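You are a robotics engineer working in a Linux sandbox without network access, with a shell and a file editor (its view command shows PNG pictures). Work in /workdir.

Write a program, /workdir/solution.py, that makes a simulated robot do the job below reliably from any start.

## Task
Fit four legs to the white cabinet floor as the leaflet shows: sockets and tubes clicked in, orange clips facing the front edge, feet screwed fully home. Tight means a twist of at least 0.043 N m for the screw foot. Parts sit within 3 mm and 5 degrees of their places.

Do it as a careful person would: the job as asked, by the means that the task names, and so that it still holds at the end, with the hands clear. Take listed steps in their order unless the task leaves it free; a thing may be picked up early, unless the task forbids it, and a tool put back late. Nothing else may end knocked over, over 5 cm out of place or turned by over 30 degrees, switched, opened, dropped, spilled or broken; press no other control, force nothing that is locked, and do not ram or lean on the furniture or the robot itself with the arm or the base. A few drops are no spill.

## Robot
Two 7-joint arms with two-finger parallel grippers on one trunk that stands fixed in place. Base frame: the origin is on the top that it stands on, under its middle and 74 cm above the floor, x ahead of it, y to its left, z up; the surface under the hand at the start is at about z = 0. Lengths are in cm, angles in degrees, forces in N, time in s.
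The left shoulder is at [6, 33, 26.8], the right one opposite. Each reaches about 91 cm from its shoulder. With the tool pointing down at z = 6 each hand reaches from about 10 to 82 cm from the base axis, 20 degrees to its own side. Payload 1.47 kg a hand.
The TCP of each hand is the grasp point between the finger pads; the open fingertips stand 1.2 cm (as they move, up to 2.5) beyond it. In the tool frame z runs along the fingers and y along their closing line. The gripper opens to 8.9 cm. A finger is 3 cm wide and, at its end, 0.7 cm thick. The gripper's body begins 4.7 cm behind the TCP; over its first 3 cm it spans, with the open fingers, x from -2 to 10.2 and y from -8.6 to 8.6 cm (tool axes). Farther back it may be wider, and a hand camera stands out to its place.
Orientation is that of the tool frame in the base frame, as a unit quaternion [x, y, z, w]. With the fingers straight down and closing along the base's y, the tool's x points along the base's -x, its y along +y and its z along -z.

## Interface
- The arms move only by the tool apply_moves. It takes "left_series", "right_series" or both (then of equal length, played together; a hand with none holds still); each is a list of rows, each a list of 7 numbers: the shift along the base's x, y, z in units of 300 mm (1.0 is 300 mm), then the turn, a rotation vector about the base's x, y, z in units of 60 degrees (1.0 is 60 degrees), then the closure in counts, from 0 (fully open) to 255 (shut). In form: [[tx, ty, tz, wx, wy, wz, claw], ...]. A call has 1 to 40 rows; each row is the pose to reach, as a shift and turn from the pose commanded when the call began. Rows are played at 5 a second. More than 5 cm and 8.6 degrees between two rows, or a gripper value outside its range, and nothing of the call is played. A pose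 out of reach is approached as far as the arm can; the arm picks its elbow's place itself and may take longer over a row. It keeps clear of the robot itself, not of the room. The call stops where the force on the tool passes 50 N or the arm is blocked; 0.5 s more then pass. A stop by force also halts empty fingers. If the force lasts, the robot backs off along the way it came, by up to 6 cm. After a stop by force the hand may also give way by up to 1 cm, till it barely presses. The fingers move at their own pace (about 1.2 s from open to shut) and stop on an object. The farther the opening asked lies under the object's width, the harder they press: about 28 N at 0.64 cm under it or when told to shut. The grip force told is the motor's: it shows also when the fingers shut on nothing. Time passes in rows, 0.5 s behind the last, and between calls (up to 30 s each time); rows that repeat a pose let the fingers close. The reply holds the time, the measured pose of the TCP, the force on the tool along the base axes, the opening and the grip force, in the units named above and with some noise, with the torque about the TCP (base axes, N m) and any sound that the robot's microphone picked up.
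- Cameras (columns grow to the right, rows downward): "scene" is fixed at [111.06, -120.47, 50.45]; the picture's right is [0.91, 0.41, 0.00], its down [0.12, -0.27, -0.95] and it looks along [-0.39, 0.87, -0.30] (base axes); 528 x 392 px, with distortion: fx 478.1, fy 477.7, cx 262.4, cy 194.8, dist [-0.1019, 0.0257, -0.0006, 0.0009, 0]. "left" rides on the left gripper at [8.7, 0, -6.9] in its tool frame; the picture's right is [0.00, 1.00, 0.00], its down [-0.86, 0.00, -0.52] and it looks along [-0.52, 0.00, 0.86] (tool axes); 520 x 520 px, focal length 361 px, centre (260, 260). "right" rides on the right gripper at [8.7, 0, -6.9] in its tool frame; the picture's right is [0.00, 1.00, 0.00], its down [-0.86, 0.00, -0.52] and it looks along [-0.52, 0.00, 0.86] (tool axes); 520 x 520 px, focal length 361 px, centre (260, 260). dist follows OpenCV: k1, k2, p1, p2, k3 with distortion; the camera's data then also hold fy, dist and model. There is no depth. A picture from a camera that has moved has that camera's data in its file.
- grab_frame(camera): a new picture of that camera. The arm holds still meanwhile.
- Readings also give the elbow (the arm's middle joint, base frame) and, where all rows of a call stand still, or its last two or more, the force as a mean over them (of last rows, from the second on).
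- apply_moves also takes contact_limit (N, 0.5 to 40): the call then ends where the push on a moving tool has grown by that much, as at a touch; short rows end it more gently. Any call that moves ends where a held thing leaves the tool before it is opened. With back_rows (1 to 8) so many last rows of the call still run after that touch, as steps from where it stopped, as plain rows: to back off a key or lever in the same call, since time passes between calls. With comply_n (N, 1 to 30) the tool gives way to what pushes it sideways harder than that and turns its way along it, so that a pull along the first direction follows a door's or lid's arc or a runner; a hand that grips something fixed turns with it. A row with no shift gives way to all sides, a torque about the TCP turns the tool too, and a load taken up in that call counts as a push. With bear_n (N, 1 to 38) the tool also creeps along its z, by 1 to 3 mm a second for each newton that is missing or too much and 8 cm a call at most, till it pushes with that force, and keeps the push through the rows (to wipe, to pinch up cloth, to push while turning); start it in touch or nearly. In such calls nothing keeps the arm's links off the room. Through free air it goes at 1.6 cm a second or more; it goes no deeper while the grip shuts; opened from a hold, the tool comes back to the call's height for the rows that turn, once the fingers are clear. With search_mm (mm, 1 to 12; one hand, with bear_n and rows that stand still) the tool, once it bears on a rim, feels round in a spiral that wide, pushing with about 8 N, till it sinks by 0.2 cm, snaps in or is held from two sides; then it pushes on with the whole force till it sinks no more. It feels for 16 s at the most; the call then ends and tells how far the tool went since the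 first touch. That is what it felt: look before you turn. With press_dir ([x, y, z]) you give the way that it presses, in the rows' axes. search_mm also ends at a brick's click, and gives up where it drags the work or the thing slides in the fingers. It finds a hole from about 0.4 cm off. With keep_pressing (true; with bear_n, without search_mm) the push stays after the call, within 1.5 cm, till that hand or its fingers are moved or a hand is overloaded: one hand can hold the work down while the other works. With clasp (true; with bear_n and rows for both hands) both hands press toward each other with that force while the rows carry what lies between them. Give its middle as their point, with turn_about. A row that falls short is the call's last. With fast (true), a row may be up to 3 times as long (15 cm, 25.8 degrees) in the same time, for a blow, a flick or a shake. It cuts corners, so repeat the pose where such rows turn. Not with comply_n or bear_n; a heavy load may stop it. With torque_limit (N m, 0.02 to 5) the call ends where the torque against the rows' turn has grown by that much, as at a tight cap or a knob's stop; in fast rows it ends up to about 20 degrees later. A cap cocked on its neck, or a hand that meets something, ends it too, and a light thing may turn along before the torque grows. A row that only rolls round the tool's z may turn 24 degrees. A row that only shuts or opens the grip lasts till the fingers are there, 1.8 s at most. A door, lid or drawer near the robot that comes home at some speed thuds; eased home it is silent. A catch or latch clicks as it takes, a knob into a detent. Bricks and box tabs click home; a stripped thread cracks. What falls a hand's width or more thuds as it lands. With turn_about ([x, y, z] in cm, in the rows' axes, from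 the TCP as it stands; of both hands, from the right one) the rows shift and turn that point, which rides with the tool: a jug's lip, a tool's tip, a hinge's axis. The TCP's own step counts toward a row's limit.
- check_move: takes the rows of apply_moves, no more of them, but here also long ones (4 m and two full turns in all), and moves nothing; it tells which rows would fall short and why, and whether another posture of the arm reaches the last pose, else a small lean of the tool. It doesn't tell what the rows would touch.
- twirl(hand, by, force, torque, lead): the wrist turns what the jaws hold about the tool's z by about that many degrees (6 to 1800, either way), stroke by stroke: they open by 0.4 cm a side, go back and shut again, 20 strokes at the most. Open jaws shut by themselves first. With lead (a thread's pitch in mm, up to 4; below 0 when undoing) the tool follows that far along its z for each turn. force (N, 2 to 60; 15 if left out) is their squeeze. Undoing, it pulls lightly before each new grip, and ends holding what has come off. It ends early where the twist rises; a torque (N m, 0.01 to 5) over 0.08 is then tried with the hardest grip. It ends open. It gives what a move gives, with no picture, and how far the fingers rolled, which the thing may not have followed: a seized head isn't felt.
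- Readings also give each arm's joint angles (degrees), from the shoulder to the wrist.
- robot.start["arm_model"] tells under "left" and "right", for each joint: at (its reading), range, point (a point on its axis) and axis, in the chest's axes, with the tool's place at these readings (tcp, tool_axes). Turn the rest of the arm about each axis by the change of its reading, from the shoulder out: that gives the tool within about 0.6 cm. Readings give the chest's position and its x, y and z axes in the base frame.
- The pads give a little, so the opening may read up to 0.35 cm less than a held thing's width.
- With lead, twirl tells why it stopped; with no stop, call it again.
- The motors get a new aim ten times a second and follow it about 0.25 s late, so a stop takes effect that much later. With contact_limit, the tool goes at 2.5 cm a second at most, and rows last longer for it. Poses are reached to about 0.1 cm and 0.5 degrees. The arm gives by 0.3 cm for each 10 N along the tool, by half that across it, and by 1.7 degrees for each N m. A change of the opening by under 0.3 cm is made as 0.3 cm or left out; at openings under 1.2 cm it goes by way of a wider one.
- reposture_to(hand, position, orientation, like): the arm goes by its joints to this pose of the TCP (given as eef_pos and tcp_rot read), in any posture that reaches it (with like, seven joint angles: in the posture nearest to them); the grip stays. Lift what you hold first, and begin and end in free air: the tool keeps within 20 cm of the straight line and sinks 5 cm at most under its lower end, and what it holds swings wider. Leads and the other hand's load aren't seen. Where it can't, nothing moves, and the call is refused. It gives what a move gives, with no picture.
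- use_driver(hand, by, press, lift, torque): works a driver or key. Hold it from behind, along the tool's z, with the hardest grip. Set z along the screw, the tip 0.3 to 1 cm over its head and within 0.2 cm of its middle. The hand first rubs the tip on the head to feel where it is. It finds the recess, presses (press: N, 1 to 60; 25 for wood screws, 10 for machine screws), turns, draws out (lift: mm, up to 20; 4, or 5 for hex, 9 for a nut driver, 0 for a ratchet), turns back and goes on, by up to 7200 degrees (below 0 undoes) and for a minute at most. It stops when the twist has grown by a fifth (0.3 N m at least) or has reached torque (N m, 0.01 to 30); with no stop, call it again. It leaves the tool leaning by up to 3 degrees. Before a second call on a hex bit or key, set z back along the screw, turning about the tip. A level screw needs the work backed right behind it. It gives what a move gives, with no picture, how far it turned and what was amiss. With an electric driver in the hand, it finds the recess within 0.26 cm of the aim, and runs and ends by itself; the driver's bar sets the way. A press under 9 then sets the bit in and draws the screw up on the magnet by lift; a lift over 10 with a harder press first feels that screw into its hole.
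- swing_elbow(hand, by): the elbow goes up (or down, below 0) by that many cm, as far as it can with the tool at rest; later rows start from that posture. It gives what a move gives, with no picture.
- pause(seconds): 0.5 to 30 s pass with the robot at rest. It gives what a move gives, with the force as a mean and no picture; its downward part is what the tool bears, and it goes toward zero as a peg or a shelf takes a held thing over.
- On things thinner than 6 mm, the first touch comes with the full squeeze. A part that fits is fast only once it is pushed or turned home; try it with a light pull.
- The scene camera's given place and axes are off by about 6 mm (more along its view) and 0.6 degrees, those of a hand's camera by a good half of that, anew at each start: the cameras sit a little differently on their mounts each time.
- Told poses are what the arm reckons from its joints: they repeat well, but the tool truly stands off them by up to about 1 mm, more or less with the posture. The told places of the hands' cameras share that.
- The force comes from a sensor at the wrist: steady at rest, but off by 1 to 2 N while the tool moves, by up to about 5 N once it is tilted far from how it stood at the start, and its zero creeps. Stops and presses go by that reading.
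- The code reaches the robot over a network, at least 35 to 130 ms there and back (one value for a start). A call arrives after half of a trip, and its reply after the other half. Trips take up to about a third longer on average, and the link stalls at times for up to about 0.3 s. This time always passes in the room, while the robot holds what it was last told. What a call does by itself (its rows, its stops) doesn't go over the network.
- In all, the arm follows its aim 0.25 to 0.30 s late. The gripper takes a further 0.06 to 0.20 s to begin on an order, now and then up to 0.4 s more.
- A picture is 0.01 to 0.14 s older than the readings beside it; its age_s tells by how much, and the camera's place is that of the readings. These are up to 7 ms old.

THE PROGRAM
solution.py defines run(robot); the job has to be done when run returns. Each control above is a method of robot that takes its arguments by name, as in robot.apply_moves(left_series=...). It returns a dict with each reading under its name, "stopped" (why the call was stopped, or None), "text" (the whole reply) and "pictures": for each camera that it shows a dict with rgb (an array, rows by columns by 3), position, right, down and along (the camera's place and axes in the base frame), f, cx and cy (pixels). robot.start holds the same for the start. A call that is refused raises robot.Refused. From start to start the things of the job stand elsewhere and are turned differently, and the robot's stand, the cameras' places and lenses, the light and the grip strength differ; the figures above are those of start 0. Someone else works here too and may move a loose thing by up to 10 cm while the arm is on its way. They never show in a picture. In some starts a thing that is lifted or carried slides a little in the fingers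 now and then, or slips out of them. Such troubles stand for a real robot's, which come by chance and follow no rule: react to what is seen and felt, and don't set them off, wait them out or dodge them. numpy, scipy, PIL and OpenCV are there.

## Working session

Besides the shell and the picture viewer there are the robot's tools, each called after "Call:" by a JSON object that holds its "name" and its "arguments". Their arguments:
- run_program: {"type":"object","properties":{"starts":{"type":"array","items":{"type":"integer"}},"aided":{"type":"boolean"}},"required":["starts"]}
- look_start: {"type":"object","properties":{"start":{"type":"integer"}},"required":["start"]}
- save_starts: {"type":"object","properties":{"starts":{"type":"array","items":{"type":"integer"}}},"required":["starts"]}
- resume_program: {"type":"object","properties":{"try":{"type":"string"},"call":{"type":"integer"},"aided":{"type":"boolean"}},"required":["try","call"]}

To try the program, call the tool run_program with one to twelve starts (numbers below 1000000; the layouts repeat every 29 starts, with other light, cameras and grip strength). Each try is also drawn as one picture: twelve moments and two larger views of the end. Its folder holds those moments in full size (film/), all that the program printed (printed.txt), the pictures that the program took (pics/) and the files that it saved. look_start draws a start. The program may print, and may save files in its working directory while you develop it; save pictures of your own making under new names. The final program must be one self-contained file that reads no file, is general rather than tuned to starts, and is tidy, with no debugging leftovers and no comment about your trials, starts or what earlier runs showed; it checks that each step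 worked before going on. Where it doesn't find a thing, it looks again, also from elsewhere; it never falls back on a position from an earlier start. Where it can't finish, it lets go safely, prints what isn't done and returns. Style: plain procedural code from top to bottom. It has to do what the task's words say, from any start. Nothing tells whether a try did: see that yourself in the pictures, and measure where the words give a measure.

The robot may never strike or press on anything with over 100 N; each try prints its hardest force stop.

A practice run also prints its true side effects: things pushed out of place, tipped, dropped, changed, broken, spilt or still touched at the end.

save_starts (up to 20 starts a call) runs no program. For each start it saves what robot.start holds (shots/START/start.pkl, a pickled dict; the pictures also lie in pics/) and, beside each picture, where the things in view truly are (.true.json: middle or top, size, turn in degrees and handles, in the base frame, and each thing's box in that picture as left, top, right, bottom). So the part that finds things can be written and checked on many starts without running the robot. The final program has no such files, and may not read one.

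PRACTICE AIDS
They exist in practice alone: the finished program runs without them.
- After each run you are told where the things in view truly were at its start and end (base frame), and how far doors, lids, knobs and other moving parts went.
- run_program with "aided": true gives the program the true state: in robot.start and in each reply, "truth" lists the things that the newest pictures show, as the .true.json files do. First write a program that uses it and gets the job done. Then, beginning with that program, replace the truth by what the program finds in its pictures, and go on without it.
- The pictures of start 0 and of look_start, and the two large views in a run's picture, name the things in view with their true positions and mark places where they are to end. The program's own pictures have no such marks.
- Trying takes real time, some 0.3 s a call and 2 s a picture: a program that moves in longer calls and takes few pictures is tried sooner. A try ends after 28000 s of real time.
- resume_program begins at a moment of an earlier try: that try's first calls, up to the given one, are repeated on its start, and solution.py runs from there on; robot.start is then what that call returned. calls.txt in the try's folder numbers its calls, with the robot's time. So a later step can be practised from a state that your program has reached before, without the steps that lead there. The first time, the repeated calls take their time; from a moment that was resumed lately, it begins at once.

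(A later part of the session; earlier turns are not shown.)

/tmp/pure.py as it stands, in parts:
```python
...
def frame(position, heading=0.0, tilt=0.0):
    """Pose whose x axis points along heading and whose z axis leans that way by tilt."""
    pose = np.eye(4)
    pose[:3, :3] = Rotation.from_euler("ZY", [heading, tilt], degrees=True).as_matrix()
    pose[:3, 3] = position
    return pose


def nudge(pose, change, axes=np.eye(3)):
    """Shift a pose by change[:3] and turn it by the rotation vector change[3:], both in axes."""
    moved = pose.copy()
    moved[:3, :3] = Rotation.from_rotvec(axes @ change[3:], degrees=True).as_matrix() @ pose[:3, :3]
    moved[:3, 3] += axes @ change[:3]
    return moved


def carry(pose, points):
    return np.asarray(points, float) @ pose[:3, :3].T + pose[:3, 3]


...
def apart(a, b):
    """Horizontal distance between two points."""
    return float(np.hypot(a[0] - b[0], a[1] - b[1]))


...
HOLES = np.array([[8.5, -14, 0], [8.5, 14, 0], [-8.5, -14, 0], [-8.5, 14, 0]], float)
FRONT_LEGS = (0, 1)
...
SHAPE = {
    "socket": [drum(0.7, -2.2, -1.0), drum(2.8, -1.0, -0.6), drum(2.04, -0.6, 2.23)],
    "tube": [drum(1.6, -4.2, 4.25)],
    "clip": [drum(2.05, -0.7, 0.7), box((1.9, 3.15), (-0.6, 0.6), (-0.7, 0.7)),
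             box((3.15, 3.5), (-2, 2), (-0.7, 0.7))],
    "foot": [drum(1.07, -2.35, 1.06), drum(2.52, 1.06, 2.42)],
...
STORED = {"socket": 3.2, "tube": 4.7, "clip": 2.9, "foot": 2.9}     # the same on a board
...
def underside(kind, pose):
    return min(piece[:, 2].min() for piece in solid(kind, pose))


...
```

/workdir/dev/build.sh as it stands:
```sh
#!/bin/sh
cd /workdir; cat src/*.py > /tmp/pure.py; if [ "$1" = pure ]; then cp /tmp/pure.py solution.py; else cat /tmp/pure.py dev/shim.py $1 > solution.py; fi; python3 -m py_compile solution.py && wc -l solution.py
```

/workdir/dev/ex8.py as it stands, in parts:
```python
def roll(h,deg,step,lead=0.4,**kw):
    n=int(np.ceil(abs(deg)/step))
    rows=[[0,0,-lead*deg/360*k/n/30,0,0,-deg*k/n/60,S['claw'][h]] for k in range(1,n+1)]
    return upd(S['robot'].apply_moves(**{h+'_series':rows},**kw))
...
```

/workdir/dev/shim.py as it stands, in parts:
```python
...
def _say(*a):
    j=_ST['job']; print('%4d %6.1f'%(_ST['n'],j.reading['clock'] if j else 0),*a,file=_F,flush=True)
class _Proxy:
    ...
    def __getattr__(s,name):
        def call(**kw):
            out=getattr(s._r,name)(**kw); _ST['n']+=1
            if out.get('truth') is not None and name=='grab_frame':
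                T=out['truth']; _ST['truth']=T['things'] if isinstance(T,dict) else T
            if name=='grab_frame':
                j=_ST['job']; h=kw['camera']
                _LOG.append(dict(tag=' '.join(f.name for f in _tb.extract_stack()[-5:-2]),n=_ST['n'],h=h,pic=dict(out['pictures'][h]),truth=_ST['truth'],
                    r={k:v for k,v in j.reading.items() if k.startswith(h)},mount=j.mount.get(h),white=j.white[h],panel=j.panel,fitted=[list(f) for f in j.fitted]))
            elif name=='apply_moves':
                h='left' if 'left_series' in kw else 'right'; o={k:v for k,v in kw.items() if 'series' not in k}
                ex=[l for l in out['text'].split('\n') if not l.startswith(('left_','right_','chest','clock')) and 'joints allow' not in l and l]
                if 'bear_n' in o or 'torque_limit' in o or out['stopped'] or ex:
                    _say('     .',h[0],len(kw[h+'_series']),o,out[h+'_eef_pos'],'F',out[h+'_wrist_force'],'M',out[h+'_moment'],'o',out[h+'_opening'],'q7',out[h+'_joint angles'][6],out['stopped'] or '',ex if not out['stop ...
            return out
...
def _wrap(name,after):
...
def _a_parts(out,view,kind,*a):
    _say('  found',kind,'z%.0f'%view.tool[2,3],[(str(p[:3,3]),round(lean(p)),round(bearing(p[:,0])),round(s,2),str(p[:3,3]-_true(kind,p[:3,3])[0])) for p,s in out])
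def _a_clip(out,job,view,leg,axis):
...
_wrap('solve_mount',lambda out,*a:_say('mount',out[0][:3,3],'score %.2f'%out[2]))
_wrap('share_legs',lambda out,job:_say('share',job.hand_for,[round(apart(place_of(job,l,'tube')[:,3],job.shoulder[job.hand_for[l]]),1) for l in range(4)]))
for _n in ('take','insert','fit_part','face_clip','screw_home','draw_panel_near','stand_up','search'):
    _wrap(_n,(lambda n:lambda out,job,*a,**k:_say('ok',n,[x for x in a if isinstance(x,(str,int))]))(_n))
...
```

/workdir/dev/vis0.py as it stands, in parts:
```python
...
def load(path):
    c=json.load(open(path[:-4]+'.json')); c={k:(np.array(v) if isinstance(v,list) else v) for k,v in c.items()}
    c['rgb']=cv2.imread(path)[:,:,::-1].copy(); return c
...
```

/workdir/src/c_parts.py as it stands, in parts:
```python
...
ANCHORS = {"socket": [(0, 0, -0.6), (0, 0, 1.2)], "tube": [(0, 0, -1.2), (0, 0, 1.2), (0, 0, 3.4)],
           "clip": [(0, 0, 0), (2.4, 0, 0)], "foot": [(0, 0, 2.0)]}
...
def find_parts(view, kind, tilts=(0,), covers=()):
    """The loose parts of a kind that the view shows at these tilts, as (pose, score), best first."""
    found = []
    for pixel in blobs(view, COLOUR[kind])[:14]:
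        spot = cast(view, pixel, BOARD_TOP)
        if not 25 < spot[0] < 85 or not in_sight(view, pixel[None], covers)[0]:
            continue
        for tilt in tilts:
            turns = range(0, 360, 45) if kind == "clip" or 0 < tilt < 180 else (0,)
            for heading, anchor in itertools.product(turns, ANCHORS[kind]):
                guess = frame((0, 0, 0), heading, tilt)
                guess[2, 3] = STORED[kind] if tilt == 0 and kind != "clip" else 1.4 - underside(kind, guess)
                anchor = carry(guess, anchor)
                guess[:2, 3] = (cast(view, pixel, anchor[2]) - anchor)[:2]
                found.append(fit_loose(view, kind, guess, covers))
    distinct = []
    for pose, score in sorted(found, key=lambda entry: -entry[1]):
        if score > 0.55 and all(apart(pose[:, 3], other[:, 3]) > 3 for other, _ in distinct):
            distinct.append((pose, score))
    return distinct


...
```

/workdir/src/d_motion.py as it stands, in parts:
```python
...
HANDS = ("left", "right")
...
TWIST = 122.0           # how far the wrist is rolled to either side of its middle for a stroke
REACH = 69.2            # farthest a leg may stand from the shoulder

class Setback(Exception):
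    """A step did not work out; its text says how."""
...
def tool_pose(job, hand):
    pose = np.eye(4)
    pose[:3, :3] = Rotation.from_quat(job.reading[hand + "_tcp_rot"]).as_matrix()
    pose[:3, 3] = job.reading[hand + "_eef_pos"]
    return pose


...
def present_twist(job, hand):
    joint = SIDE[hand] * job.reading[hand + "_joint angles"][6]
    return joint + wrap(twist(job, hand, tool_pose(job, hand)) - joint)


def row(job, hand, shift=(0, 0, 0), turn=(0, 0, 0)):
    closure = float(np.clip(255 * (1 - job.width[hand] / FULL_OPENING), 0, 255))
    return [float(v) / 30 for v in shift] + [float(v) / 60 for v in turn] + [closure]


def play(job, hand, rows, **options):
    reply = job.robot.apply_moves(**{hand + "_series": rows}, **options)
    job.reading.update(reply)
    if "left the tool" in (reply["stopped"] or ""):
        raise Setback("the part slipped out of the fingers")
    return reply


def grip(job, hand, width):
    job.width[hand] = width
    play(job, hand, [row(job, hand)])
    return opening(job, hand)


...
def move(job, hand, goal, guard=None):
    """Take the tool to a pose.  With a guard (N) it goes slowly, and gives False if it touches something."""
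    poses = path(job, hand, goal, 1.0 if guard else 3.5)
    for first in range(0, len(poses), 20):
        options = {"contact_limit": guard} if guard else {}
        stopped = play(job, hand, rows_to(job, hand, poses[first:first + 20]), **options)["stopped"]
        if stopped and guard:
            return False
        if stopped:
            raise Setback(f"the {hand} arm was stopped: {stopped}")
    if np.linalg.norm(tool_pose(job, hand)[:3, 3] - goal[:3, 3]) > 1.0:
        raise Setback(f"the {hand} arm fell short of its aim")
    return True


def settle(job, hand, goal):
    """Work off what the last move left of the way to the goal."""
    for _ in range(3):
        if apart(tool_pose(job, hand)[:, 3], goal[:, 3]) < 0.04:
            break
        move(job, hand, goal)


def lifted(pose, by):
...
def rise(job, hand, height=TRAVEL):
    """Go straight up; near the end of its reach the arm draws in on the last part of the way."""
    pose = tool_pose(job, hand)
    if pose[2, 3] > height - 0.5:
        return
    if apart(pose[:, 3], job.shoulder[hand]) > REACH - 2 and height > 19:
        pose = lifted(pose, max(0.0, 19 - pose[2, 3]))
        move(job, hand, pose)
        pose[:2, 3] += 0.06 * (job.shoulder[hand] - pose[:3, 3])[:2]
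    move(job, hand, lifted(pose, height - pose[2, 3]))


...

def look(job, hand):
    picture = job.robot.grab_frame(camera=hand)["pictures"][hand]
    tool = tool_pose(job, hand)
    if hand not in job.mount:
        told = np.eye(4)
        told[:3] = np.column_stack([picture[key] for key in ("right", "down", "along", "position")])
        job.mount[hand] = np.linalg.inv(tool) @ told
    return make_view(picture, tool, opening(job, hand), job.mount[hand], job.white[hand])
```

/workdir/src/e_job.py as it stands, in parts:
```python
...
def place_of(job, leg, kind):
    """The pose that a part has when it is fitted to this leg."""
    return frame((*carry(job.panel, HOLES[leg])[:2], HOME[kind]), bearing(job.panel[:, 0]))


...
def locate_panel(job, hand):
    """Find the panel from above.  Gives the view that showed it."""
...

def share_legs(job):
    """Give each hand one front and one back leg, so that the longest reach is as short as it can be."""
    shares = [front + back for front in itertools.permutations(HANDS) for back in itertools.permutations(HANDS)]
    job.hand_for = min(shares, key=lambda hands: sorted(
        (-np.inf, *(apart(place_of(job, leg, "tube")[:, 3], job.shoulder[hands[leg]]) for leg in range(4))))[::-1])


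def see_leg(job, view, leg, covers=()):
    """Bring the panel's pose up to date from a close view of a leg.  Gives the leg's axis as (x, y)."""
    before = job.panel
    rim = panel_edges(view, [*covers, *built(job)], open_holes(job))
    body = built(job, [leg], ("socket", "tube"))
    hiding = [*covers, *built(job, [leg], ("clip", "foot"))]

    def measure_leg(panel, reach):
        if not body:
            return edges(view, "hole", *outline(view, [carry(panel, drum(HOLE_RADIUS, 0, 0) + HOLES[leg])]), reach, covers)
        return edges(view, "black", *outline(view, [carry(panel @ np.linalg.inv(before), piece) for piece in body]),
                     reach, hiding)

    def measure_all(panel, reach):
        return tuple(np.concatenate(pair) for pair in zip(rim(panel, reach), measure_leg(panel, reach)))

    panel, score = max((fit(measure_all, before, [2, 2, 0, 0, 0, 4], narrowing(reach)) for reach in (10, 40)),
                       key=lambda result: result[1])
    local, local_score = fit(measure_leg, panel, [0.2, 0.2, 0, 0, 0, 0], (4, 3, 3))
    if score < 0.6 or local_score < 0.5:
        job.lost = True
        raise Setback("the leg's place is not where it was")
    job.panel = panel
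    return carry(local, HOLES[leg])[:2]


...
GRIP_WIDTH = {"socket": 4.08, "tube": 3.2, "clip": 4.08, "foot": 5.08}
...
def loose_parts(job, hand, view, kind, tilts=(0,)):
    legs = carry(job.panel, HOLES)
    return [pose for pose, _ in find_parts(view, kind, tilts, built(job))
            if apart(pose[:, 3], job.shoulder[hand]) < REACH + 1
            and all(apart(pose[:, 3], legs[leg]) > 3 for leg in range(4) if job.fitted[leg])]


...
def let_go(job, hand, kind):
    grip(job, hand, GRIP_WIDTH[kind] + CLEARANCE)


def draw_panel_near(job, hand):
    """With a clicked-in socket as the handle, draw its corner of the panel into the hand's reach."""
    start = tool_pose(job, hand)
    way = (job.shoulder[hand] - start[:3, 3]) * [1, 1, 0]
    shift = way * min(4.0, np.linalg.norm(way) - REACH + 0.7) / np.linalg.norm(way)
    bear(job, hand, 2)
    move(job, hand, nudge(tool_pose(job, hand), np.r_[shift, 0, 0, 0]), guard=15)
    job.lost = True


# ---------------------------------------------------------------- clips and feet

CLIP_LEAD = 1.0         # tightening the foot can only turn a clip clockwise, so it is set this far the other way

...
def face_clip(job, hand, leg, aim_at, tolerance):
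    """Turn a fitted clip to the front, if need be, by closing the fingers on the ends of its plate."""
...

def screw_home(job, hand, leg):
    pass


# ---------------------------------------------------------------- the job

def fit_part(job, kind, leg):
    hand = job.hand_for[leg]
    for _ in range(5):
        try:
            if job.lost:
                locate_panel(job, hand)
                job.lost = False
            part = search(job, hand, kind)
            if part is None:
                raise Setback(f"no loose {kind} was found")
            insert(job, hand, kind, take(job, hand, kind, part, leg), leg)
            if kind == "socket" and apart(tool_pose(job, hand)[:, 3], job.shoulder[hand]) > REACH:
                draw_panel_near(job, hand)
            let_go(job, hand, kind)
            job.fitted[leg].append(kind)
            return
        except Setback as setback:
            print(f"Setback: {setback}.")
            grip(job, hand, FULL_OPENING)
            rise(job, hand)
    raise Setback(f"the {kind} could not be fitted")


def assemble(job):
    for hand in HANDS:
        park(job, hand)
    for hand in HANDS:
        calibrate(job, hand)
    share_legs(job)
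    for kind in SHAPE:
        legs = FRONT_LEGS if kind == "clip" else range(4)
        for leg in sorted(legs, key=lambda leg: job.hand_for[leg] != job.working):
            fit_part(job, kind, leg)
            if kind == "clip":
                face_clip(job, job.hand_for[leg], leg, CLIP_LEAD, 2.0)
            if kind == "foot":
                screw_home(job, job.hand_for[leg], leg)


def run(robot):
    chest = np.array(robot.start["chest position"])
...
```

```bash
cd /workdir; cat dev/ex9.py | tail -n 60; cut -c1-190 runs/011_start1/printed.txt | head -100
```

```text
import itertools
SH={'left':np.array([6,33.]),'right':np.array([6,-33.])}
PARK={'left':[40,42,28],'right':[40,-44,28]}
LOG=[]
def mid(h,p):
    d=np.array(p[:2])-SH[h]; return np.degrees(np.arctan2(d[1],d[0]))+(180 if h=='left' else -180)
def near(a,b,per): return b+(a-b+per/2)%per-per/2
def yaw(h):
    p,R=pose(h); a=np.degrees(np.arctan2(-R[0,1],R[1,1])); q=S['r'][h+'_joint angles'][6]
    return near(a,mid(h,p)+(q if h=='left' else -q),360)
def see(h,tag):
    r=S['robot'].grab_frame(camera=h); T=r['truth']; T=T['things'] if isinstance(T,dict) else T
    LOG.append(dict(tag=tag,h=h,pic=dict(r['pictures'][h]),truth=T,r={k:v for k,v in S['r'].items() if k.startswith(h)}))
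    for t in T:
        if 'panel' in t['name']: S['P']=t
HO=[(-14,-8.5),(14,-8.5),(-14,8.5),(14,8.5)]
def hole(i):
    P=S['P']; return np.array(P['centre'][:2])+Rz(P['yaw'])[:2,:2]@HO[i]
def run(robot):
    init(robot)
    try:
      for h in SH: go(h,list(pose(h)[0][:2])+[30]); go(h,PARK[h],mid(h,PARK[h]))
      for h in SH:
        f=180 if h=='left' else -180
        for p in ([[50,26,36],[50,-6,36]] if h=='left' else [[50,-42,36],[50,-14,36]]):
            go(h,p,f,20); see(h,'survey')
        H=min((hole(i) for i in range(4)),key=lambda q:np.linalg.norm(q-SH[h]))
        c=np.array(S['P']['centre'][:2]); H=H+(c-H)*0.3
        for z,tw in ((24,-110),(24,0),(24,110),(11,110),(11,0),(11,-110)):
            go(h,list(H)+[z],mid(h,H)+tw); see(h,'calib')
        go(h,list(H)+[28],mid(h,H)); go(h,PARK[h],mid(h,PARK[h]))
    finally:
      pickle.dump(LOG,open('log.pkl','wb'))
  truth [('cabinet floor panel', [49.8, -8.0, 0.9], 92.0, 0), ('toe kick clip', [58.5, 6.3, 5.7], 91.0, 0), ('leg socket', [57.7, 6.3, 2.8], 62.0, 0), ('leg tube', [57.7, 6.3, 6.6], 63.0, 0)
 t 376.3 [57.73, 6.31, 13.44] F [0.1, -0.2, 0.1] M [0.0, 0.02, -0.02] o 6.53 0.0 None []
[14.2, 27.7, 15.5, 96.4, -8.1, 57.4, 5.1]
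wind t 378.4 [57.72, 6.36, 13.44] F [0.2, 0.0, 0.2] M [0.0, 0.04, -0.02] o 6.53 0.0 None []
[31.7, 26.3, -5.4, 97.7, 3.3, 55.6, 122.5]
 t 380.4 [57.72, 6.35, 13.46] F [0.3, -0.1, 0.4] M [0.01, 0.06, -0.02] o 5.12 27.2 None []
turn t 384.5 [57.68, 6.29, 13.19] F [0.7, 0.1, 0.6] M [-0.05, 0.03, -0.02] o 5.12 27.3 None []
[-1.3, 31.3, 34.8, 96.7, -20.8, 58.5, -107.0] 32.267537843755804
  truth [('cabinet floor panel', [49.8, -8.0, 0.9], 92.0, 0), ('toe kick clip', [58.5, 6.3, 5.7], 91.0, 0), ('leg socket', [57.7, 6.3, 2.8], 62.0, 0), ('leg tube', [57.7, 6.3, 6.6], 63.0, 0)
 t 385.9 [57.67, 6.29, 13.18] F [0.4, 0.3, 0.1] M [-0.04, 0.06, -0.02] o 6.27 0.1 None []
wind t 388.8 [57.67, 6.33, 13.14] F [0.2, -0.2, 0.0] M [0.0, 0.05, -0.01] o 6.27 0.0 None []
[33.4, 26.5, -7.2, 98.0, 4.0, 55.2, 122.3]
 t 390.8 [57.71, 6.32, 13.16] F [0.4, 0.1, 0.6] M [-0.03, 0.06, -0.01] o 5.12 27.7 None []
turn t 394.1 [57.69, 6.29, 12.9] F [0.7, -0.1, 0.3] M [-0.01, 0.09, -0.02] o 5.12 27.3 None []
[-1.9, 31.6, 35.4, 97.0, -21.4, 58.1, -106.7] 32.267981118730205
  truth [('cabinet floor panel', [49.8, -8.0, 0.9], 92.0, 0), ('toe kick clip', [58.5, 6.3, 5.7], 91.0, 0), ('leg socket', [57.7, 6.3, 2.8], 62.0, 0), ('leg tube', [57.7, 6.3, 6.6], 63.0, 0)
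 t 395.5 [57.69, 6.29, 12.9] F [0.5, 0.0, 0.2] M [-0.03, 0.07, -0.02] o 6.24 0.0 None []
wind t 398.4 [57.71, 6.28, 12.93] F [0.0, -0.3, 0.2] M [0.04, 0.0, -0.02] o 6.24 0.1 None []
[33.1, 26.7, -6.8, 98.1, 4.1, 54.8, 122.2]
 t 400.4 [57.72, 6.28, 12.93] F [0.0, -0.3, 0.2] M [0.03, 0.0, -0.02] o 5.09 28.2 None []
turn t 403.8 [57.73, 6.32, 12.66] F [1.4, 0.1, 0.2] M [0.09, -0.06, -0.03] o 5.09 27.7 None []
[-2.3, 32.3, 36.0, 96.7, -22.1, 58.3, -106.2] 32.409636333509354
  truth [('cabinet floor panel', [49.8, -8.0, 0.9], 92.0, 0), ('toe kick clip', [58.5, 6.3, 5.7], 91.0, 0), ('leg socket', [57.7, 6.3, 2.8], 62.0, 0), ('leg tube', [57.7, 6.3, 6.6], 63.0, 0)
 t 405.2 [57.72, 6.32, 12.65] F [0.3, -0.2, -0.1] M [0.01, 0.04, -0.02] o 6.34 0.0 None []
wind t 408.1 [57.68, 6.25, 12.61] F [0.1, 0.1, 0.3] M [-0.03, 0.01, -0.03] o 6.34 0.1 None []
[33.0, 27.2, -6.7, 97.9, 3.6, 54.9, 122.6]
 t 410.1 [57.71, 6.29, 12.65] F [-0.1, 0.2, 0.4] M [-0.06, 0.01, -0.01] o 5.09 27.5 None []
turn t 413.4 [57.71, 6.28, 12.4] F [0.9, 0.1, 0.8] M [-0.08, 0.01, -0.01] o 5.09 27.5 None []
[-0.9, 32.1, 34.4, 96.7, -21.1, 58.0, -106.8] 32.409879124854314
  truth [('cabinet floor panel', [49.8, -8.0, 0.9], 92.0, 0), ('toe kick clip', [58.5, 6.3, 5.7], 91.0, 0), ('leg socket', [57.7, 6.3, 2.8], 62.0, 0), ('leg tube', [57.7, 6.3, 6.6], 63.0, 0)
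 t 414.6 [57.7, 6.28, 12.39] F [0.2, 0.4, 0.1] M [-0.07, 0.03, -0.02] o 6.34 0.0 None []
wind t 417.6 [57.74, 6.36, 12.32] F [0.4, 0.1, 0.5] M [-0.04, 0.06, -0.02] o 6.34 0.1 None []
[34.1, 27.2, -8.1, 98.5, 4.7, 54.1, 121.6]
 t 419.6 [57.72, 6.35, 12.33] F [0.1, 0.1, 0.6] M [-0.04, 0.05, -0.02] o 5.06 27.2 None []
274.6 [-0.03, 0.04, -0.03] [0.3, 0.1, 0.3]
271.3 [-0.05, 0.06, -0.02] [0.4, 0.3, 0.3]
268.5 [-0.03, 0.04, -0.03] [0.3, 0.0, 0.4]
  truth [('cabinet floor panel', [49.8, -8.0, 0.9], 92.0, 0), ('toe kick clip', [58.5, 6.3, 5.7], 91.0, 0), ('leg socket', [57.7, 6.3, 2.8], 62.0, 0), ('leg tube', [57.7, 6.3, 6.6], 63.0, 0)
265.5 [-0.04, 0.02, -0.02] [0.2, 0.1, 0.0]
262.5 [0.0, 0.03, -0.02] [0.3, -0.1, 0.1]
259.6 [0.0, 0.04, -0.03] [0.4, -0.1, 0.3]
  truth [('cabinet floor panel', [49.8, -8.0, 0.9], 92.0, 0), ('toe kick clip', [58.5, 6.3, 5.7], 91.0, 0), ('leg socket', [57.7, 6.3, 2.8], 62.0, 0), ('leg tube', [57.7, 6.3, 6.6], 63.0, 0)
256.4 [-0.04, 0.07, -0.02] [0.6, 0.1, 0.5]
253.5 [-0.02, -0.01, -0.03] [0.1, 0.0, 0.4]
250.5 [0.0, 0.0, -0.01] [0.0, -0.2, 0.5]
  truth [('cabinet floor panel', [49.8, -8.0, 0.9], 92.0, 0), ('toe kick clip', [58.5, 6.3, 5.7], 91.0, 0), ('leg socket', [57.7, 6.3, 2.8], 62.0, 0), ('leg tube', [57.7, 6.3, 6.6], 63.0, 0)
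247.2 [-0.07, 0.05, -0.03] [0.4, 0.2, 0.2]
244.4 [-0.02, 0.01, -0.02] [0.3, -0.2, 0.3]
241.3 [-0.04, 0.01, -0.03] [0.2, 0.2, 0.3]
  truth [('cabinet floor panel', [49.8, -8.0, 0.9], 92.0, 0), ('toe kick clip', [58.5, 6.3, 5.7], 91.0, 0), ('leg socket', [57.7, 6.3, 2.8], 62.0, 0), ('leg tube', [57.7, 6.3, 6.6], 63.0, 0)
238.3 [-0.05, 0.03, -0.01] [0.1, 0.2, 0.2]
235.3 [-0.01, 0.03, -0.02] [0.3, -0.1, 0.5]
232.6 [-0.03, 0.04, -0.01] [0.6, 0.0, 0.3]
  truth [('cabinet floor panel', [49.8, -8.0, 0.9], 92.0, 0), ('toe kick clip', [58.5, 6.3, 5.7], 91.0, 0), ('leg socket', [57.7, 6.3, 2.8], 62.0, 0), ('leg tube', [57.7, 6.3, 6.6], 63.0, 0)
229.5 [-0.03, -0.01, -0.02] [0.5, 0.1, 0.0]
226.4 [-0.1, 0.03, -0.01] [0.5, 0.3, 0.0]
223.6 [-0.03, 0.02, -0.01] [0.5, -0.1, 0.2]
  truth [('cabinet floor panel', [49.8, -8.0, 0.9], 92.0, 0), ('toe kick clip', [58.4, 6.3, 5.7], 91.0, 0), ('leg socket', [57.7, 6.3, 2.8], 62.0, 0), ('leg tube', [57.7, 6.3, 6.6], 63.0, 0)
220.4 [-0.02, 0.05, -0.02] [0.8, 0.1, 0.2]
217.7 [-0.03, 0.07, -0.01] [0.9, 0.0, 0.1]
214.7 [-0.02, 0.03, 0.0] [0.5, -0.2, 0.2]
  truth [('cabinet floor panel', [49.8, -8.0, 0.9], 92.0, 0), ('toe kick clip', [58.4, 6.3, 5.7], 91.0, 0), ('leg socket', [57.7, 6.3, 2.8], 62.0, 0), ('leg tube', [57.7, 6.3, 6.6], 63.0, 0)
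211.6 [-0.05, -0.01, -0.02] [0.5, 0.0, -0.1]
208.2 [0.0, 0.04, -0.02] [0.1, 0.7, -3.1]
205.5 [0.01, -0.01, 0.0] [0.2, -0.1, -3.1]
  truth [('cabinet floor panel', [49.8, -8.1, 0.9], 92.0, 0), ('toe kick clip', [58.5, 6.3, 5.7], 91.0, 0), ('leg socket', [57.7, 6.3, 2.8], 62.0, 0), ('leg tube', [57.7, 6.3, 6.6], 63.0, 0)
202.3 [-0.06, 0.03, 0.0] [0.3, 0.2, -3.3]
199.6 [0.0, 0.02, 0.02] [0.3, -0.2, -0.6]
196.4 [-0.03, 0.0, 0.02] [-0.1, 0.2, -3.1]
  truth [('cabinet floor panel', [49.8, -8.0, 0.9], 92.0, 0), ('toe kick clip', [58.4, 6.3, 5.7], 91.0, 0), ('leg socket', [57.7, 6.3, 2.8], 62.0, 0), ('leg tube', [57.7, 6.3, 6.6], 63.0, 0)
193.6 [-0.06, -0.01, 0.03] [0.2, 0.1, -3.5]
190.6 [0.0, 0.0, 0.02] [0.3, -0.3, -3.2]
187.5 [-0.04, 0.02, 0.02] [0.5, -0.1, -3.2]
  truth [('cabinet floor panel', [49.7, -8.0, 0.9], 92.0, 0), ('toe kick clip', [58.4, 6.3, 5.7], 91.0, 0), ('leg socket', [57.7, 6.3, 2.8], 62.0, 0), ('leg tube', [57.7, 6.3, 6.6], 62.0, 0)
184.4 [-0.02, 0.0, 0.05] [0.3, -0.4, -3.2]
  truth [('cabinet floor panel', [49.8, -8.0, 0.9], 92.0, 0), ('toe kick clip', [58.4, 6.3, 5.7], 89.0, 0), ('leg socket', [57.7, 6.3, 2.8], 61.0, 0), ('leg tube', [57.7, 6.3, 6.6], 61.0, 0)
181.4 [-0.03, 0.06, 0.04] [0.7, -0.1, -0.8]
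178.6 [0.0, 0.0, 0.05] [0.4, -0.4, -0.4]
  truth [('cabinet floor panel', [49.8, -8.0, 0.9], 92.0, 0), ('toe kick clip', [58.4, 6.3, 5.7], 87.0, 0), ('leg socket', [57.7, 6.3, 2.8], 58.0, 0), ('leg tube', [57.7, 6.3, 6.6], 59.0, 0)
175.6 [-0.03, 0.01, 0.05] [0.5, -0.1, -0.2]
  truth [('cabinet floor panel', [49.8, -8.0, 0.9], 92.0, 0), ('toe kick clip', [58.4, 6.3, 5.7], 87.0, 0), ('leg socket', [57.7, 6.3, 2.8], 58.0, 0), ('leg tube', [57.7, 6.3, 6.6], 59.0, 0)
172.4 [0.08, 0.07, 0.05] [0.0, 0.2, -0.8]
  truth [('cabinet floor panel', [49.8, -8.0, 0.9], 92.0, 0), ('toe kick clip', [58.4, 6.3, 5.7], 86.0, 0), ('leg socket', [57.7, 6.3, 2.8], 57.0, 0), ('leg tube', [57.7, 6.3, 6.6], 58.0, 0)
169.4 [0.03, 0.01, 0.04] [0.3, -0.5, -0.1]
  truth [('cabinet floor panel', [49.8, -8.0, 0.9], 92.0, 0), ('toe kick clip', [58.4, 6.2, 5.8], 83.0, 0), ('leg socket', [57.7, 6.3, 2.9], 54.0, 0), ('leg tube', [57.7, 6.3, 6.6], 55.0, 0)
166.4 [-0.02, 0.0, 0.04] [0.3, -0.2, -0.1]
163.3 [-0.1, 0.02, 0.07] [0.4, 0.3, -0.1]
  truth [('cabinet floor panel', [49.8, -8.0, 0.9], 92.0, 0), ('toe kick clip', [58.4, 6.2, 5.8], 77.0, 0), ('leg socket', [57.7, 6.3, 2.9], 48.0, 0), ('leg tube', [57.7, 6.3, 6.7], 49.0, 0)
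160.5 [0.02, 0.01, 0.05] [0.3, -0.4, -0.2]
  truth [('cabinet floor panel', [49.8, -8.0, 0.9], 92.0, 0), ('toe kick clip', [58.4, 6.1, 5.8], 74.0, 0), ('leg socket', [57.7, 6.3, 2.9], 45.0, 0), ('leg tube', [57.7, 6.3, 6.7], 46.0, 0)
157.7 [0.0, -0.01, 0.05] [0.2, -0.3, 0.0]
  truth [('cabinet floor panel', [49.8, -8.0, 0.9], 92.0, 0), ('toe kick clip', [58.4, 6.1, 5.8], 71.0, 0), ('leg socket', [57.7, 6.3, 2.9], 43.0, 0), ('leg tube', [57.7, 6.3, 6.7], 43.0, 0)
154.7 [0.0, -0.03, 0.04] [0.2, -0.3, -0.3]
151.8 [-0.05, 0.04, 0.07] [0.6, 0.0, -0.2]
  truth [('cabinet floor panel', [49.8, -8.0, 0.9], 92.0, 0), ('toe kick clip', [58.4, 6.0, 5.8], 65.0, 0), ('leg socket', [57.7, 6.3, 2.9], 37.0, 0), ('leg tube', [57.7, 6.3, 6.7], 37.0, 0)
148.4 [-0.03, 0.08, 0.04] [0.2, 0.1, 0.2]
145.6 [-0.02, 0.06, 0.06] [0.3, -0.2, 0.4]
  truth [('cabinet floor panel', [49.8, -8.0, 0.9], 92.0, 0), ('toe kick clip', [58.3, 5.9, 5.9], 59.0, 0), ('leg socket', [57.7, 6.3, 3.0], 31.0, 0), ('leg tube', [57.7, 6.3, 6.7], 31.0, 0)
142.7 [-0.02, 0.04, 0.06] [-0.3, 0.3, 2.8]
  truth [('cabinet floor panel', [49.8, -8.0, 0.9], 92.0, 0), ('toe kick clip', [58.3, 5.9, 5.8], 56.0, 0), ('leg socket', [57.7, 6.3, 2.9], 28.0, 0), ('leg tube', [57.7, 6.3, 6.7], 28.0, 0)
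```

```bash
cd /workdir; cat dev/t10.py; python3 dev/t10.py | cut -c1-220; python3 - <<'E'
import json,glob
for n in (2,7,9,14):
    f=glob.glob(f'/workdir/shots/{n}/pics/*scene*.true.json')
    T=json.load(open(f[0])); T=T['things'] if isinstance(T,dict) else T
    print(n,[(t['name'][-10:],t.get('centre'),t.get('yaw'),t.get('size')) for t in T if any(k in t['name'] for k in ('panel','board','foot','leaf'))])
E
```

```text
exec(open('/workdir/dev/off.py').read())
import json
SH={'left':np.array([6,33.,26.8]),'right':np.array([6,-33.,26.8])}
for s in range(29):
    T={}
    for f in glob.glob(f'shots/{s}/pics/*.true.json'):
        j=json.load(open(f)); j=j['things'] if isinstance(j,dict) else j
        for t in j: T[t['name']]=t
    p=T['cabinet floor panel']; P=frame((*p['centre'][:2],1.8),p['yaw']-90); H=carry(P,HOLES)
    sh=[a+b for a in itertools.permutations(SH) for b in itertools.permutations(SH)]
    c=min(sh,key=lambda c:sorted(apart(H[i],SH[c[i]]) for i in range(4))[::-1])
    l=T.get('leg leaflet'); out=[]
    for i in range(4):
        r=apart(H[i],SH[c[i]]); d=np.nan
        if l:
            ridge=carry(frame((*l['centre'][:2],26.5),l['yaw']),[[x,0,0] for x in np.linspace(-21,21,43)])
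            D=np.hypot(r-7.6,2.9); el=np.degrees(np.arccos(min(1,(29.7**2+D*D-35.1**2)/(2*29.7*D)))+np.arctan2(2.9,r-7.6))
            arm=carry(frame(SH[c[i]],bearing(H[i]-SH[c[i]]),-el),[[x,0,0] for x in np.linspace(0,29.7,31)])
            d=np.linalg.norm(arm[:,None]-ridge[None],axis=2).min()
        out.append('%s%.1f/%.1f'%(c[i][0],r,d))
    print(s,p['centre'][:2],p['yaw'],l and l['centre'][:2],l and l['yaw'],*out)
0 [56.2, -8.2] 94.0 None None r60.7/nan l63.6/nan r43.9/nan l49.3/nan
1 [49.8, -8.1] 92.0 None None r54.0/nan l58.3/nan r37.3/nan l44.3/nan
2 [54.9, -20.1] 88.0 None None r56.9/nan l70.0/nan r39.9/nan l56.4/nan
3 [50.9, -7.9] 95.0 [21.8, -5.4] 91.0 r55.9/13.6 l58.4/17.8 r39.1/17.0 l44.8/21.5
4 [53.2, -7.0] 98.0 None None r59.1/nan l59.2/nan r42.2/nan l45.9/nan
5 [57.1, -9.2] 94.0 [23.0, 2.5] 79.0 r61.4/16.0 l64.8/13.1 r44.6/18.8 l50.6/19.9
6 [49.7, -4.9] 89.0 [22.0, 3.1] 85.0 r53.8/18.0 l57.7/14.7 r37.8/20.4 l42.7/18.8
7 [55.7, -9.8] -2.0 [22.7, -0.9] 86.0 l61.9/15.5 r65.0/12.3 l49.4/19.4 r71.2/5.9
8 [57.3, -4.9] 91.0 [24.9, 0.8] 102.0 r61.7/18.2 l64.1/11.8 r45.3/24.6 l48.9/16.4
9 [55.4, -14.9] -7.0 None None l64.6/nan r62.8/nan l52.5/nan r69.0/nan
10 [52.9, -7.8] 88.0 None None r56.0/nan l62.1/nan r39.6/nan l47.1/nan
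11 [51.4, -7.2] 88.0 None None r54.6/nan l60.5/nan r38.4/nan l45.5/nan
12 [51.4, -13.0] 92.0 [22.2, -3.8] 89.0 r54.7/14.7 l62.1/15.1 r37.8/17.5 l48.7/20.1
13 [54.4, -5.9] 86.0 [24.1, 1.0] 81.0 r57.3/16.2 l63.2/14.7 r41.3/19.1 l47.6/21.5
14 [55.7, -3.1] -176.0 None None l68.5/nan r51.3/nan r68.1/nan l58.3/nan
15 [53.2, -6.8] -88.0 [22.8, -2.3] 83.0 l46.3/21.9 r41.0/16.7 l60.8/16.6 r57.6/13.6
16 [56.0, -13.3] 96.0 None None r60.3/nan l65.1/nan r43.3/nan l52.1/nan
17 [55.5, -9.8] 85.0 None None r57.4/nan l66.2/nan r41.0/nan l50.8/nan
18 [52.8, -6.8] 89.0 [20.1, -3.0] 97.0 r56.4/14.9 l61.3/14.2 r40.0/18.3 l46.3/17.5
19 [52.6, -8.0] 96.0 None None r57.8/nan l59.6/nan r40.9/nan l46.1/nan
20 [54.0, -5.7] 90.0 [23.5, 1.9] 83.0 r58.0/16.6 l61.7/14.7 r41.7/19.7 l46.6/20.4
21 [52.2, -6.5] 88.0 [19.6, -3.0] 79.0 r55.6/11.4 l60.9/16.3 r39.4/13.1 l45.8/21.4
22 [56.6, -7.1] 102.0 None None r63.4/nan l61.2/nan r46.4/nan l48.4/nan
23 [55.2, -9.4] -84.0 None None l49.0/nan r43.1/nan l62.6/nan r60.1/nan
24 [53.5, -8.9] 84.0 [21.1, -5.1] 95.0 r55.3/14.6 l64.3/14.7 r39.2/17.8 l48.7/19.3
25 [58.6, -5.5] 91.0 [25.6, -3.0] 78.0 r62.8/12.1 l65.5/16.0 r46.3/16.4 l50.3/24.4
26 [54.8, -4.8] 91.0 None None r59.3/nan l61.8/nan r42.9/nan l46.7/nan
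27 [51.0, -7.6] 89.0 [23.8, -2.5] 88.0 r54.4/16.0 l60.0/16.5 r38.1/19.1 l45.3/21.6
28 [52.4, -9.4] 82.0 None None r53.6/nan l64.1/nan r37.7/nan l48.4/nan
2 [('loor panel', [54.9, -20.1, 0.9], 88.0, [38.0, 27.0, 1.8]), ('screw foot', [41.3, -56.1, 2.9], 76.0, [5.1, 5.1, 4.9]), ('screw foot', [41.9, 8.5, 2.9], 91.0, [5.1, 5.1, 4.9]), ('screw foot', [43.4, -47.6, 2.9], 76.0, [5.1, 5.1, 4.9]), ('screw foot', [41.7, 17.3, 2.9], 91.0, [5.1, 5.1, 4.9]), (' leg board', [53.2, -54.6, 1.1], 76.0, [17.0, 30.0, 2.2])]
7 [('loor panel', [55.7, -9.8, 0.9], -2.0, [38.0, 27.0, 1.8]), ('screw foot', [43.7, -49.6, 2.9], 100.0, [5.1, 5.1, 4.9]), ('screw foot', [44.5, 18.2, 2.9], 80.0, [5.1, 5.1, 4.9]), ('screw foot', [42.2, -40.9, 2.9], 100.0, [5.1, 5.1, 4.9]), ('screw foot', [46.1, 26.9, 2.9], 80.0, [5.1, 5.1, 4.9]), ('eg leaflet', [22.7, -0.9, 13.3], 86.0, [42.0, 19.3, 26.5])]
9 [('loor panel', [55.4, -14.9, 0.9], -7.0, [38.0, 27.0, 1.8]), ('screw foot', [45.2, -45.6, 2.9], 82.0, [5.1, 5.1, 4.9]), ('screw foot', [44.5, 18.1, 2.9], 78.0, [5.1, 5.1, 4.9]), ('screw foot', [46.4, -36.9, 2.9], 82.0, [5.1, 5.1, 4.9]), ('screw foot', [45.3, 32.5, 2.5], -87.0, [5.1, 5.1, 4.9]), (' leg board', [56.3, 20.1, 1.1], 78.0, [17.0, 30.0, 2.2])]
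14 [('loor panel', [55.7, -3.1, 0.9], -176.0, [38.0, 27.0, 1.8]), ('screw foot', [40.1, -43.0, 2.9], 81.0, [5.1, 5.1, 4.9]), ('screw foot', [42.2, 22.6, 2.9], 81.0, [5.1, 5.1, 4.9]), ('screw foot', [41.4, -34.3, 2.9], 81.0, [5.1, 5.1, 4.9]), ('screw foot', [43.7, 31.3, 2.9], 81.0, [5.1, 5.1, 4.9]), (' leg board', [54.0, 25.1, 1.1], 81.0, [17.0, 30.0, 2.2])]
```

```bash
cd /workdir; python3 - <<'E'
import re
def sub(f,a,b):
    s=open(f).read(); assert s.count(a)==1,(f,a,s.count(a)); open(f,'w').write(s.replace(a,b))
# move: finish the way before judging
sub('src/d_motion.py','''    if np.linalg.norm(tool_pose(job, hand)[:3, 3] - goal[:3, 3]) > 1.0:
        raise Setback(f"the {hand} arm fell short of its aim")
    return True
''','''    for _ in range(3):
        if np.linalg.norm(tool_pose(job, hand)[:3, 3] - goal[:3, 3]) < 0.6:
            return True
        wait(job)
    raise Setback(f"the {hand} arm fell short of its aim")
''')
sub('src/d_motion.py','''def grip(job, hand, width):''','''def wait(job):
    job.reading.update(job.robot.pause(seconds=0.5))


def grip(job, hand, width):''')
sub('src/d_motion.py','REACH = 69.2            # farthest a leg may stand from the shoulder','''REACH = 70.0            # farthest from the shoulder that a part is taken
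EASY_REACH = 67.5       # beyond this the upper arm hangs as low as the leaflet's stand''')
sub('src/d_motion.py','> REACH - 2 and height > 19','> EASY_REACH and height > 19')
sub('src/d_motion.py','''def look(job, hand):''','''def roll(job, hand, angle, step, **options):
    """Roll the downward tool by an angle (anticlockwise from above), in rows of at most step."""
    count = int(abs(angle) / step) + 1
    return play(job, hand, [row(job, hand, turn=(0, 0, angle * k / count)) for k in range(1, count + 1)], **options)


def torque(job, hand):
    """The torque on the tool about the vertical, as the mean of several readings at rest."""
    readings = []
    for _ in range(6):
        wait(job)
        readings.append(job.reading[hand + "_moment"][2])
    return float(np.mean(readings))


def look(job, hand):''')
sub('src/c_parts.py','''            for heading, anchor in itertools.product(turns, ANCHORS[kind]):
                guess = frame((0, 0, 0), heading, tilt)
                guess[2, 3] = STORED[kind] if tilt == 0 and kind != "clip" else 1.4 - underside(kind, guess)
''','''            rest = -underside(kind, frame((0, 0, 0), 0, tilt))
            heights = (STORED[kind],) if tilt == 0 and kind != "clip" else (rest, rest + 2.0)
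            for heading, anchor, height in itertools.product(turns, ANCHORS[kind], heights):
                guess = frame((0, 0, height), heading, tilt)
''')
s=open('src/e_job.py').read()
a=s.index('def draw_panel_near'); b=s.index('# ---------------------------------------------------------------- clips and feet')
s=s[:a]+'''def draw_panel_near(job):
    """If a leg's place is too far off, fit one socket and draw the panel along its diagonal by that socket."""
    def reach_after(pull):
        return longest_reaches(job, nudge(job.panel, np.r_[pull[1], 0, 0, 0]), share_legs(job))[0]

    ways = HOLES @ job.panel[:3, :3].T / np.linalg.norm(HOLES[0])
    pulls = [(leg, length * ways[leg]) for length in np.arange(0, 4.1, 0.5) for leg in range(4)]
    leg, shift = min(pulls, key=lambda pull: max(reach_after(pull), EASY_REACH))
    if not shift.any():
        return
    hand = job.hand_for[leg]
    fit_part(job, "socket", leg)
    grip(job, hand, 0)
    move(job, hand, nudge(tool_pose(job, hand), np.r_[shift, 0, 0, 0]), guard=15)
    let_go(job, hand, "socket")
    locate_panel(job, hand)


'''+s[b:]
a=s.index('def share_legs'); b=s.index('def see_leg')
s=s[:a]+'''def longest_reaches(job, panel, hands):
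    return sorted((apart(hole, job.shoulder[hand]) for hole, hand in zip(carry(panel, HOLES), hands)), reverse=True)


def share_legs(job):
    """The hand for each leg: one front and one back leg each, with the longest reach as short as it can be."""
    shares = [front + back for front in itertools.permutations(HANDS) for back in itertools.permutations(HANDS)]
    return min(shares, key=lambda hands: longest_reaches(job, job.panel, hands))


'''+s[b:]
s=s.replace('''            if kind == "socket" and apart(tool_pose(job, hand)[:, 3], job.shoulder[hand]) > REACH:
                draw_panel_near(job, hand)
''','')
s=s.replace('''    share_legs(job)
    for kind in SHAPE:
        legs = FRONT_LEGS if kind == "clip" else range(4)
''','''    job.hand_for = share_legs(job)
    draw_panel_near(job)
    for kind in SHAPE:
        legs = [leg for leg in (FRONT_LEGS if kind == "clip" else range(4)) if kind not in job.fitted[leg]]
''')
s=s.replace('''                screw_home(job, job.hand_for[leg], leg)
''','''                screw_home(job, job.hand_for[leg], leg)
            if kind == "foot" and leg in FRONT_LEGS:
                face_clip(job, job.hand_for[leg], leg, 0.0, 3.5)
''')
s=s.replace('''def screw_home(job, hand, leg):
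    pass
''','''def screw_home(job, hand, leg):
    """Turn the foot under the open fingers clockwise, stroke by stroke, till it is tight."""
    turned = 0.0
    for _ in range(8):
        roll(job, hand, TWIST - present_twist(job, hand), 23)
        if abs(grip(job, hand, 0) - GRIP_WIDTH["foot"]) > 0.3:
            raise Setback("the fingers did not close on the foot")
        idle, load = torque(job, hand) if turned > FREE_TURN - 2 * TWIST - 60 else 0.0, 0.0
        while present_twist(job, hand) > 3 - TWIST and load < TIGHTEN:
            before = present_twist(job, hand)
            if load > 0.015:
                stopped = True
                roll(job, hand, -2.9, 3)
            elif turned < FREE_TURN - 10:
                stopped = roll(job, hand, -min(before + TWIST, FREE_TURN - turned), 20, bear_n=3, torque_limit=0.05)["stopped"]
            else:
                stopped = roll(job, hand, -min(before + TWIST, 115), 4, bear_n=3, torque_limit=0.03)["stopped"]
            turned += before - present_twist(job, hand)
            load = torque(job, hand) - idle if stopped else 0.0
            _say('screw',round(turned),'load %.3f'%load,'idle %.3f'%idle)
        let_go(job, hand, "foot")
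        if load >= TIGHTEN:
            return
    raise Setback("a foot does not come tight")
''')
s=s.replace('''CLIP_LEAD = 1.0 ''','''FREE_TURN = 960.0       # a foot runs free for at least this far
TIGHTEN = 0.055         # N m: safely over the 0.043 asked for, and under what turns the leg in the panel
CLIP_LEAD = 1.0 ''')
s=s.replace("< REACH + 1\n","< REACH\n")
open('src/e_job.py','w').write(s)
sub('dev/shim.py',"and 'joints allow' not in l and l]","and 'joints allow' not in l and 'hardest press' not in l and l]")
sub('dev/shim.py',"_wrap('share_legs',lambda out,job:_say('share',job.hand_for,[round(apart(place_of(job,l,'tube')[:,3],job.shoulder[job.hand_for[l]]),1) for l in range(4)]))","_wrap('draw_panel_near',lambda out,job:_say('share',job.hand_for,[round(apart(place_of(job,l,'tube')[:,3],job.shoulder[job.hand_for[l]]),1) for l in range(4)]))")
sub('dev/shim.py',"'draw_panel_near','stand_up'","'stand_up'")
sub('dev/shim.py',"round(s,2),","round(float(s),2),")
E
dev/build.sh
```

```text
1023 solution.py
```

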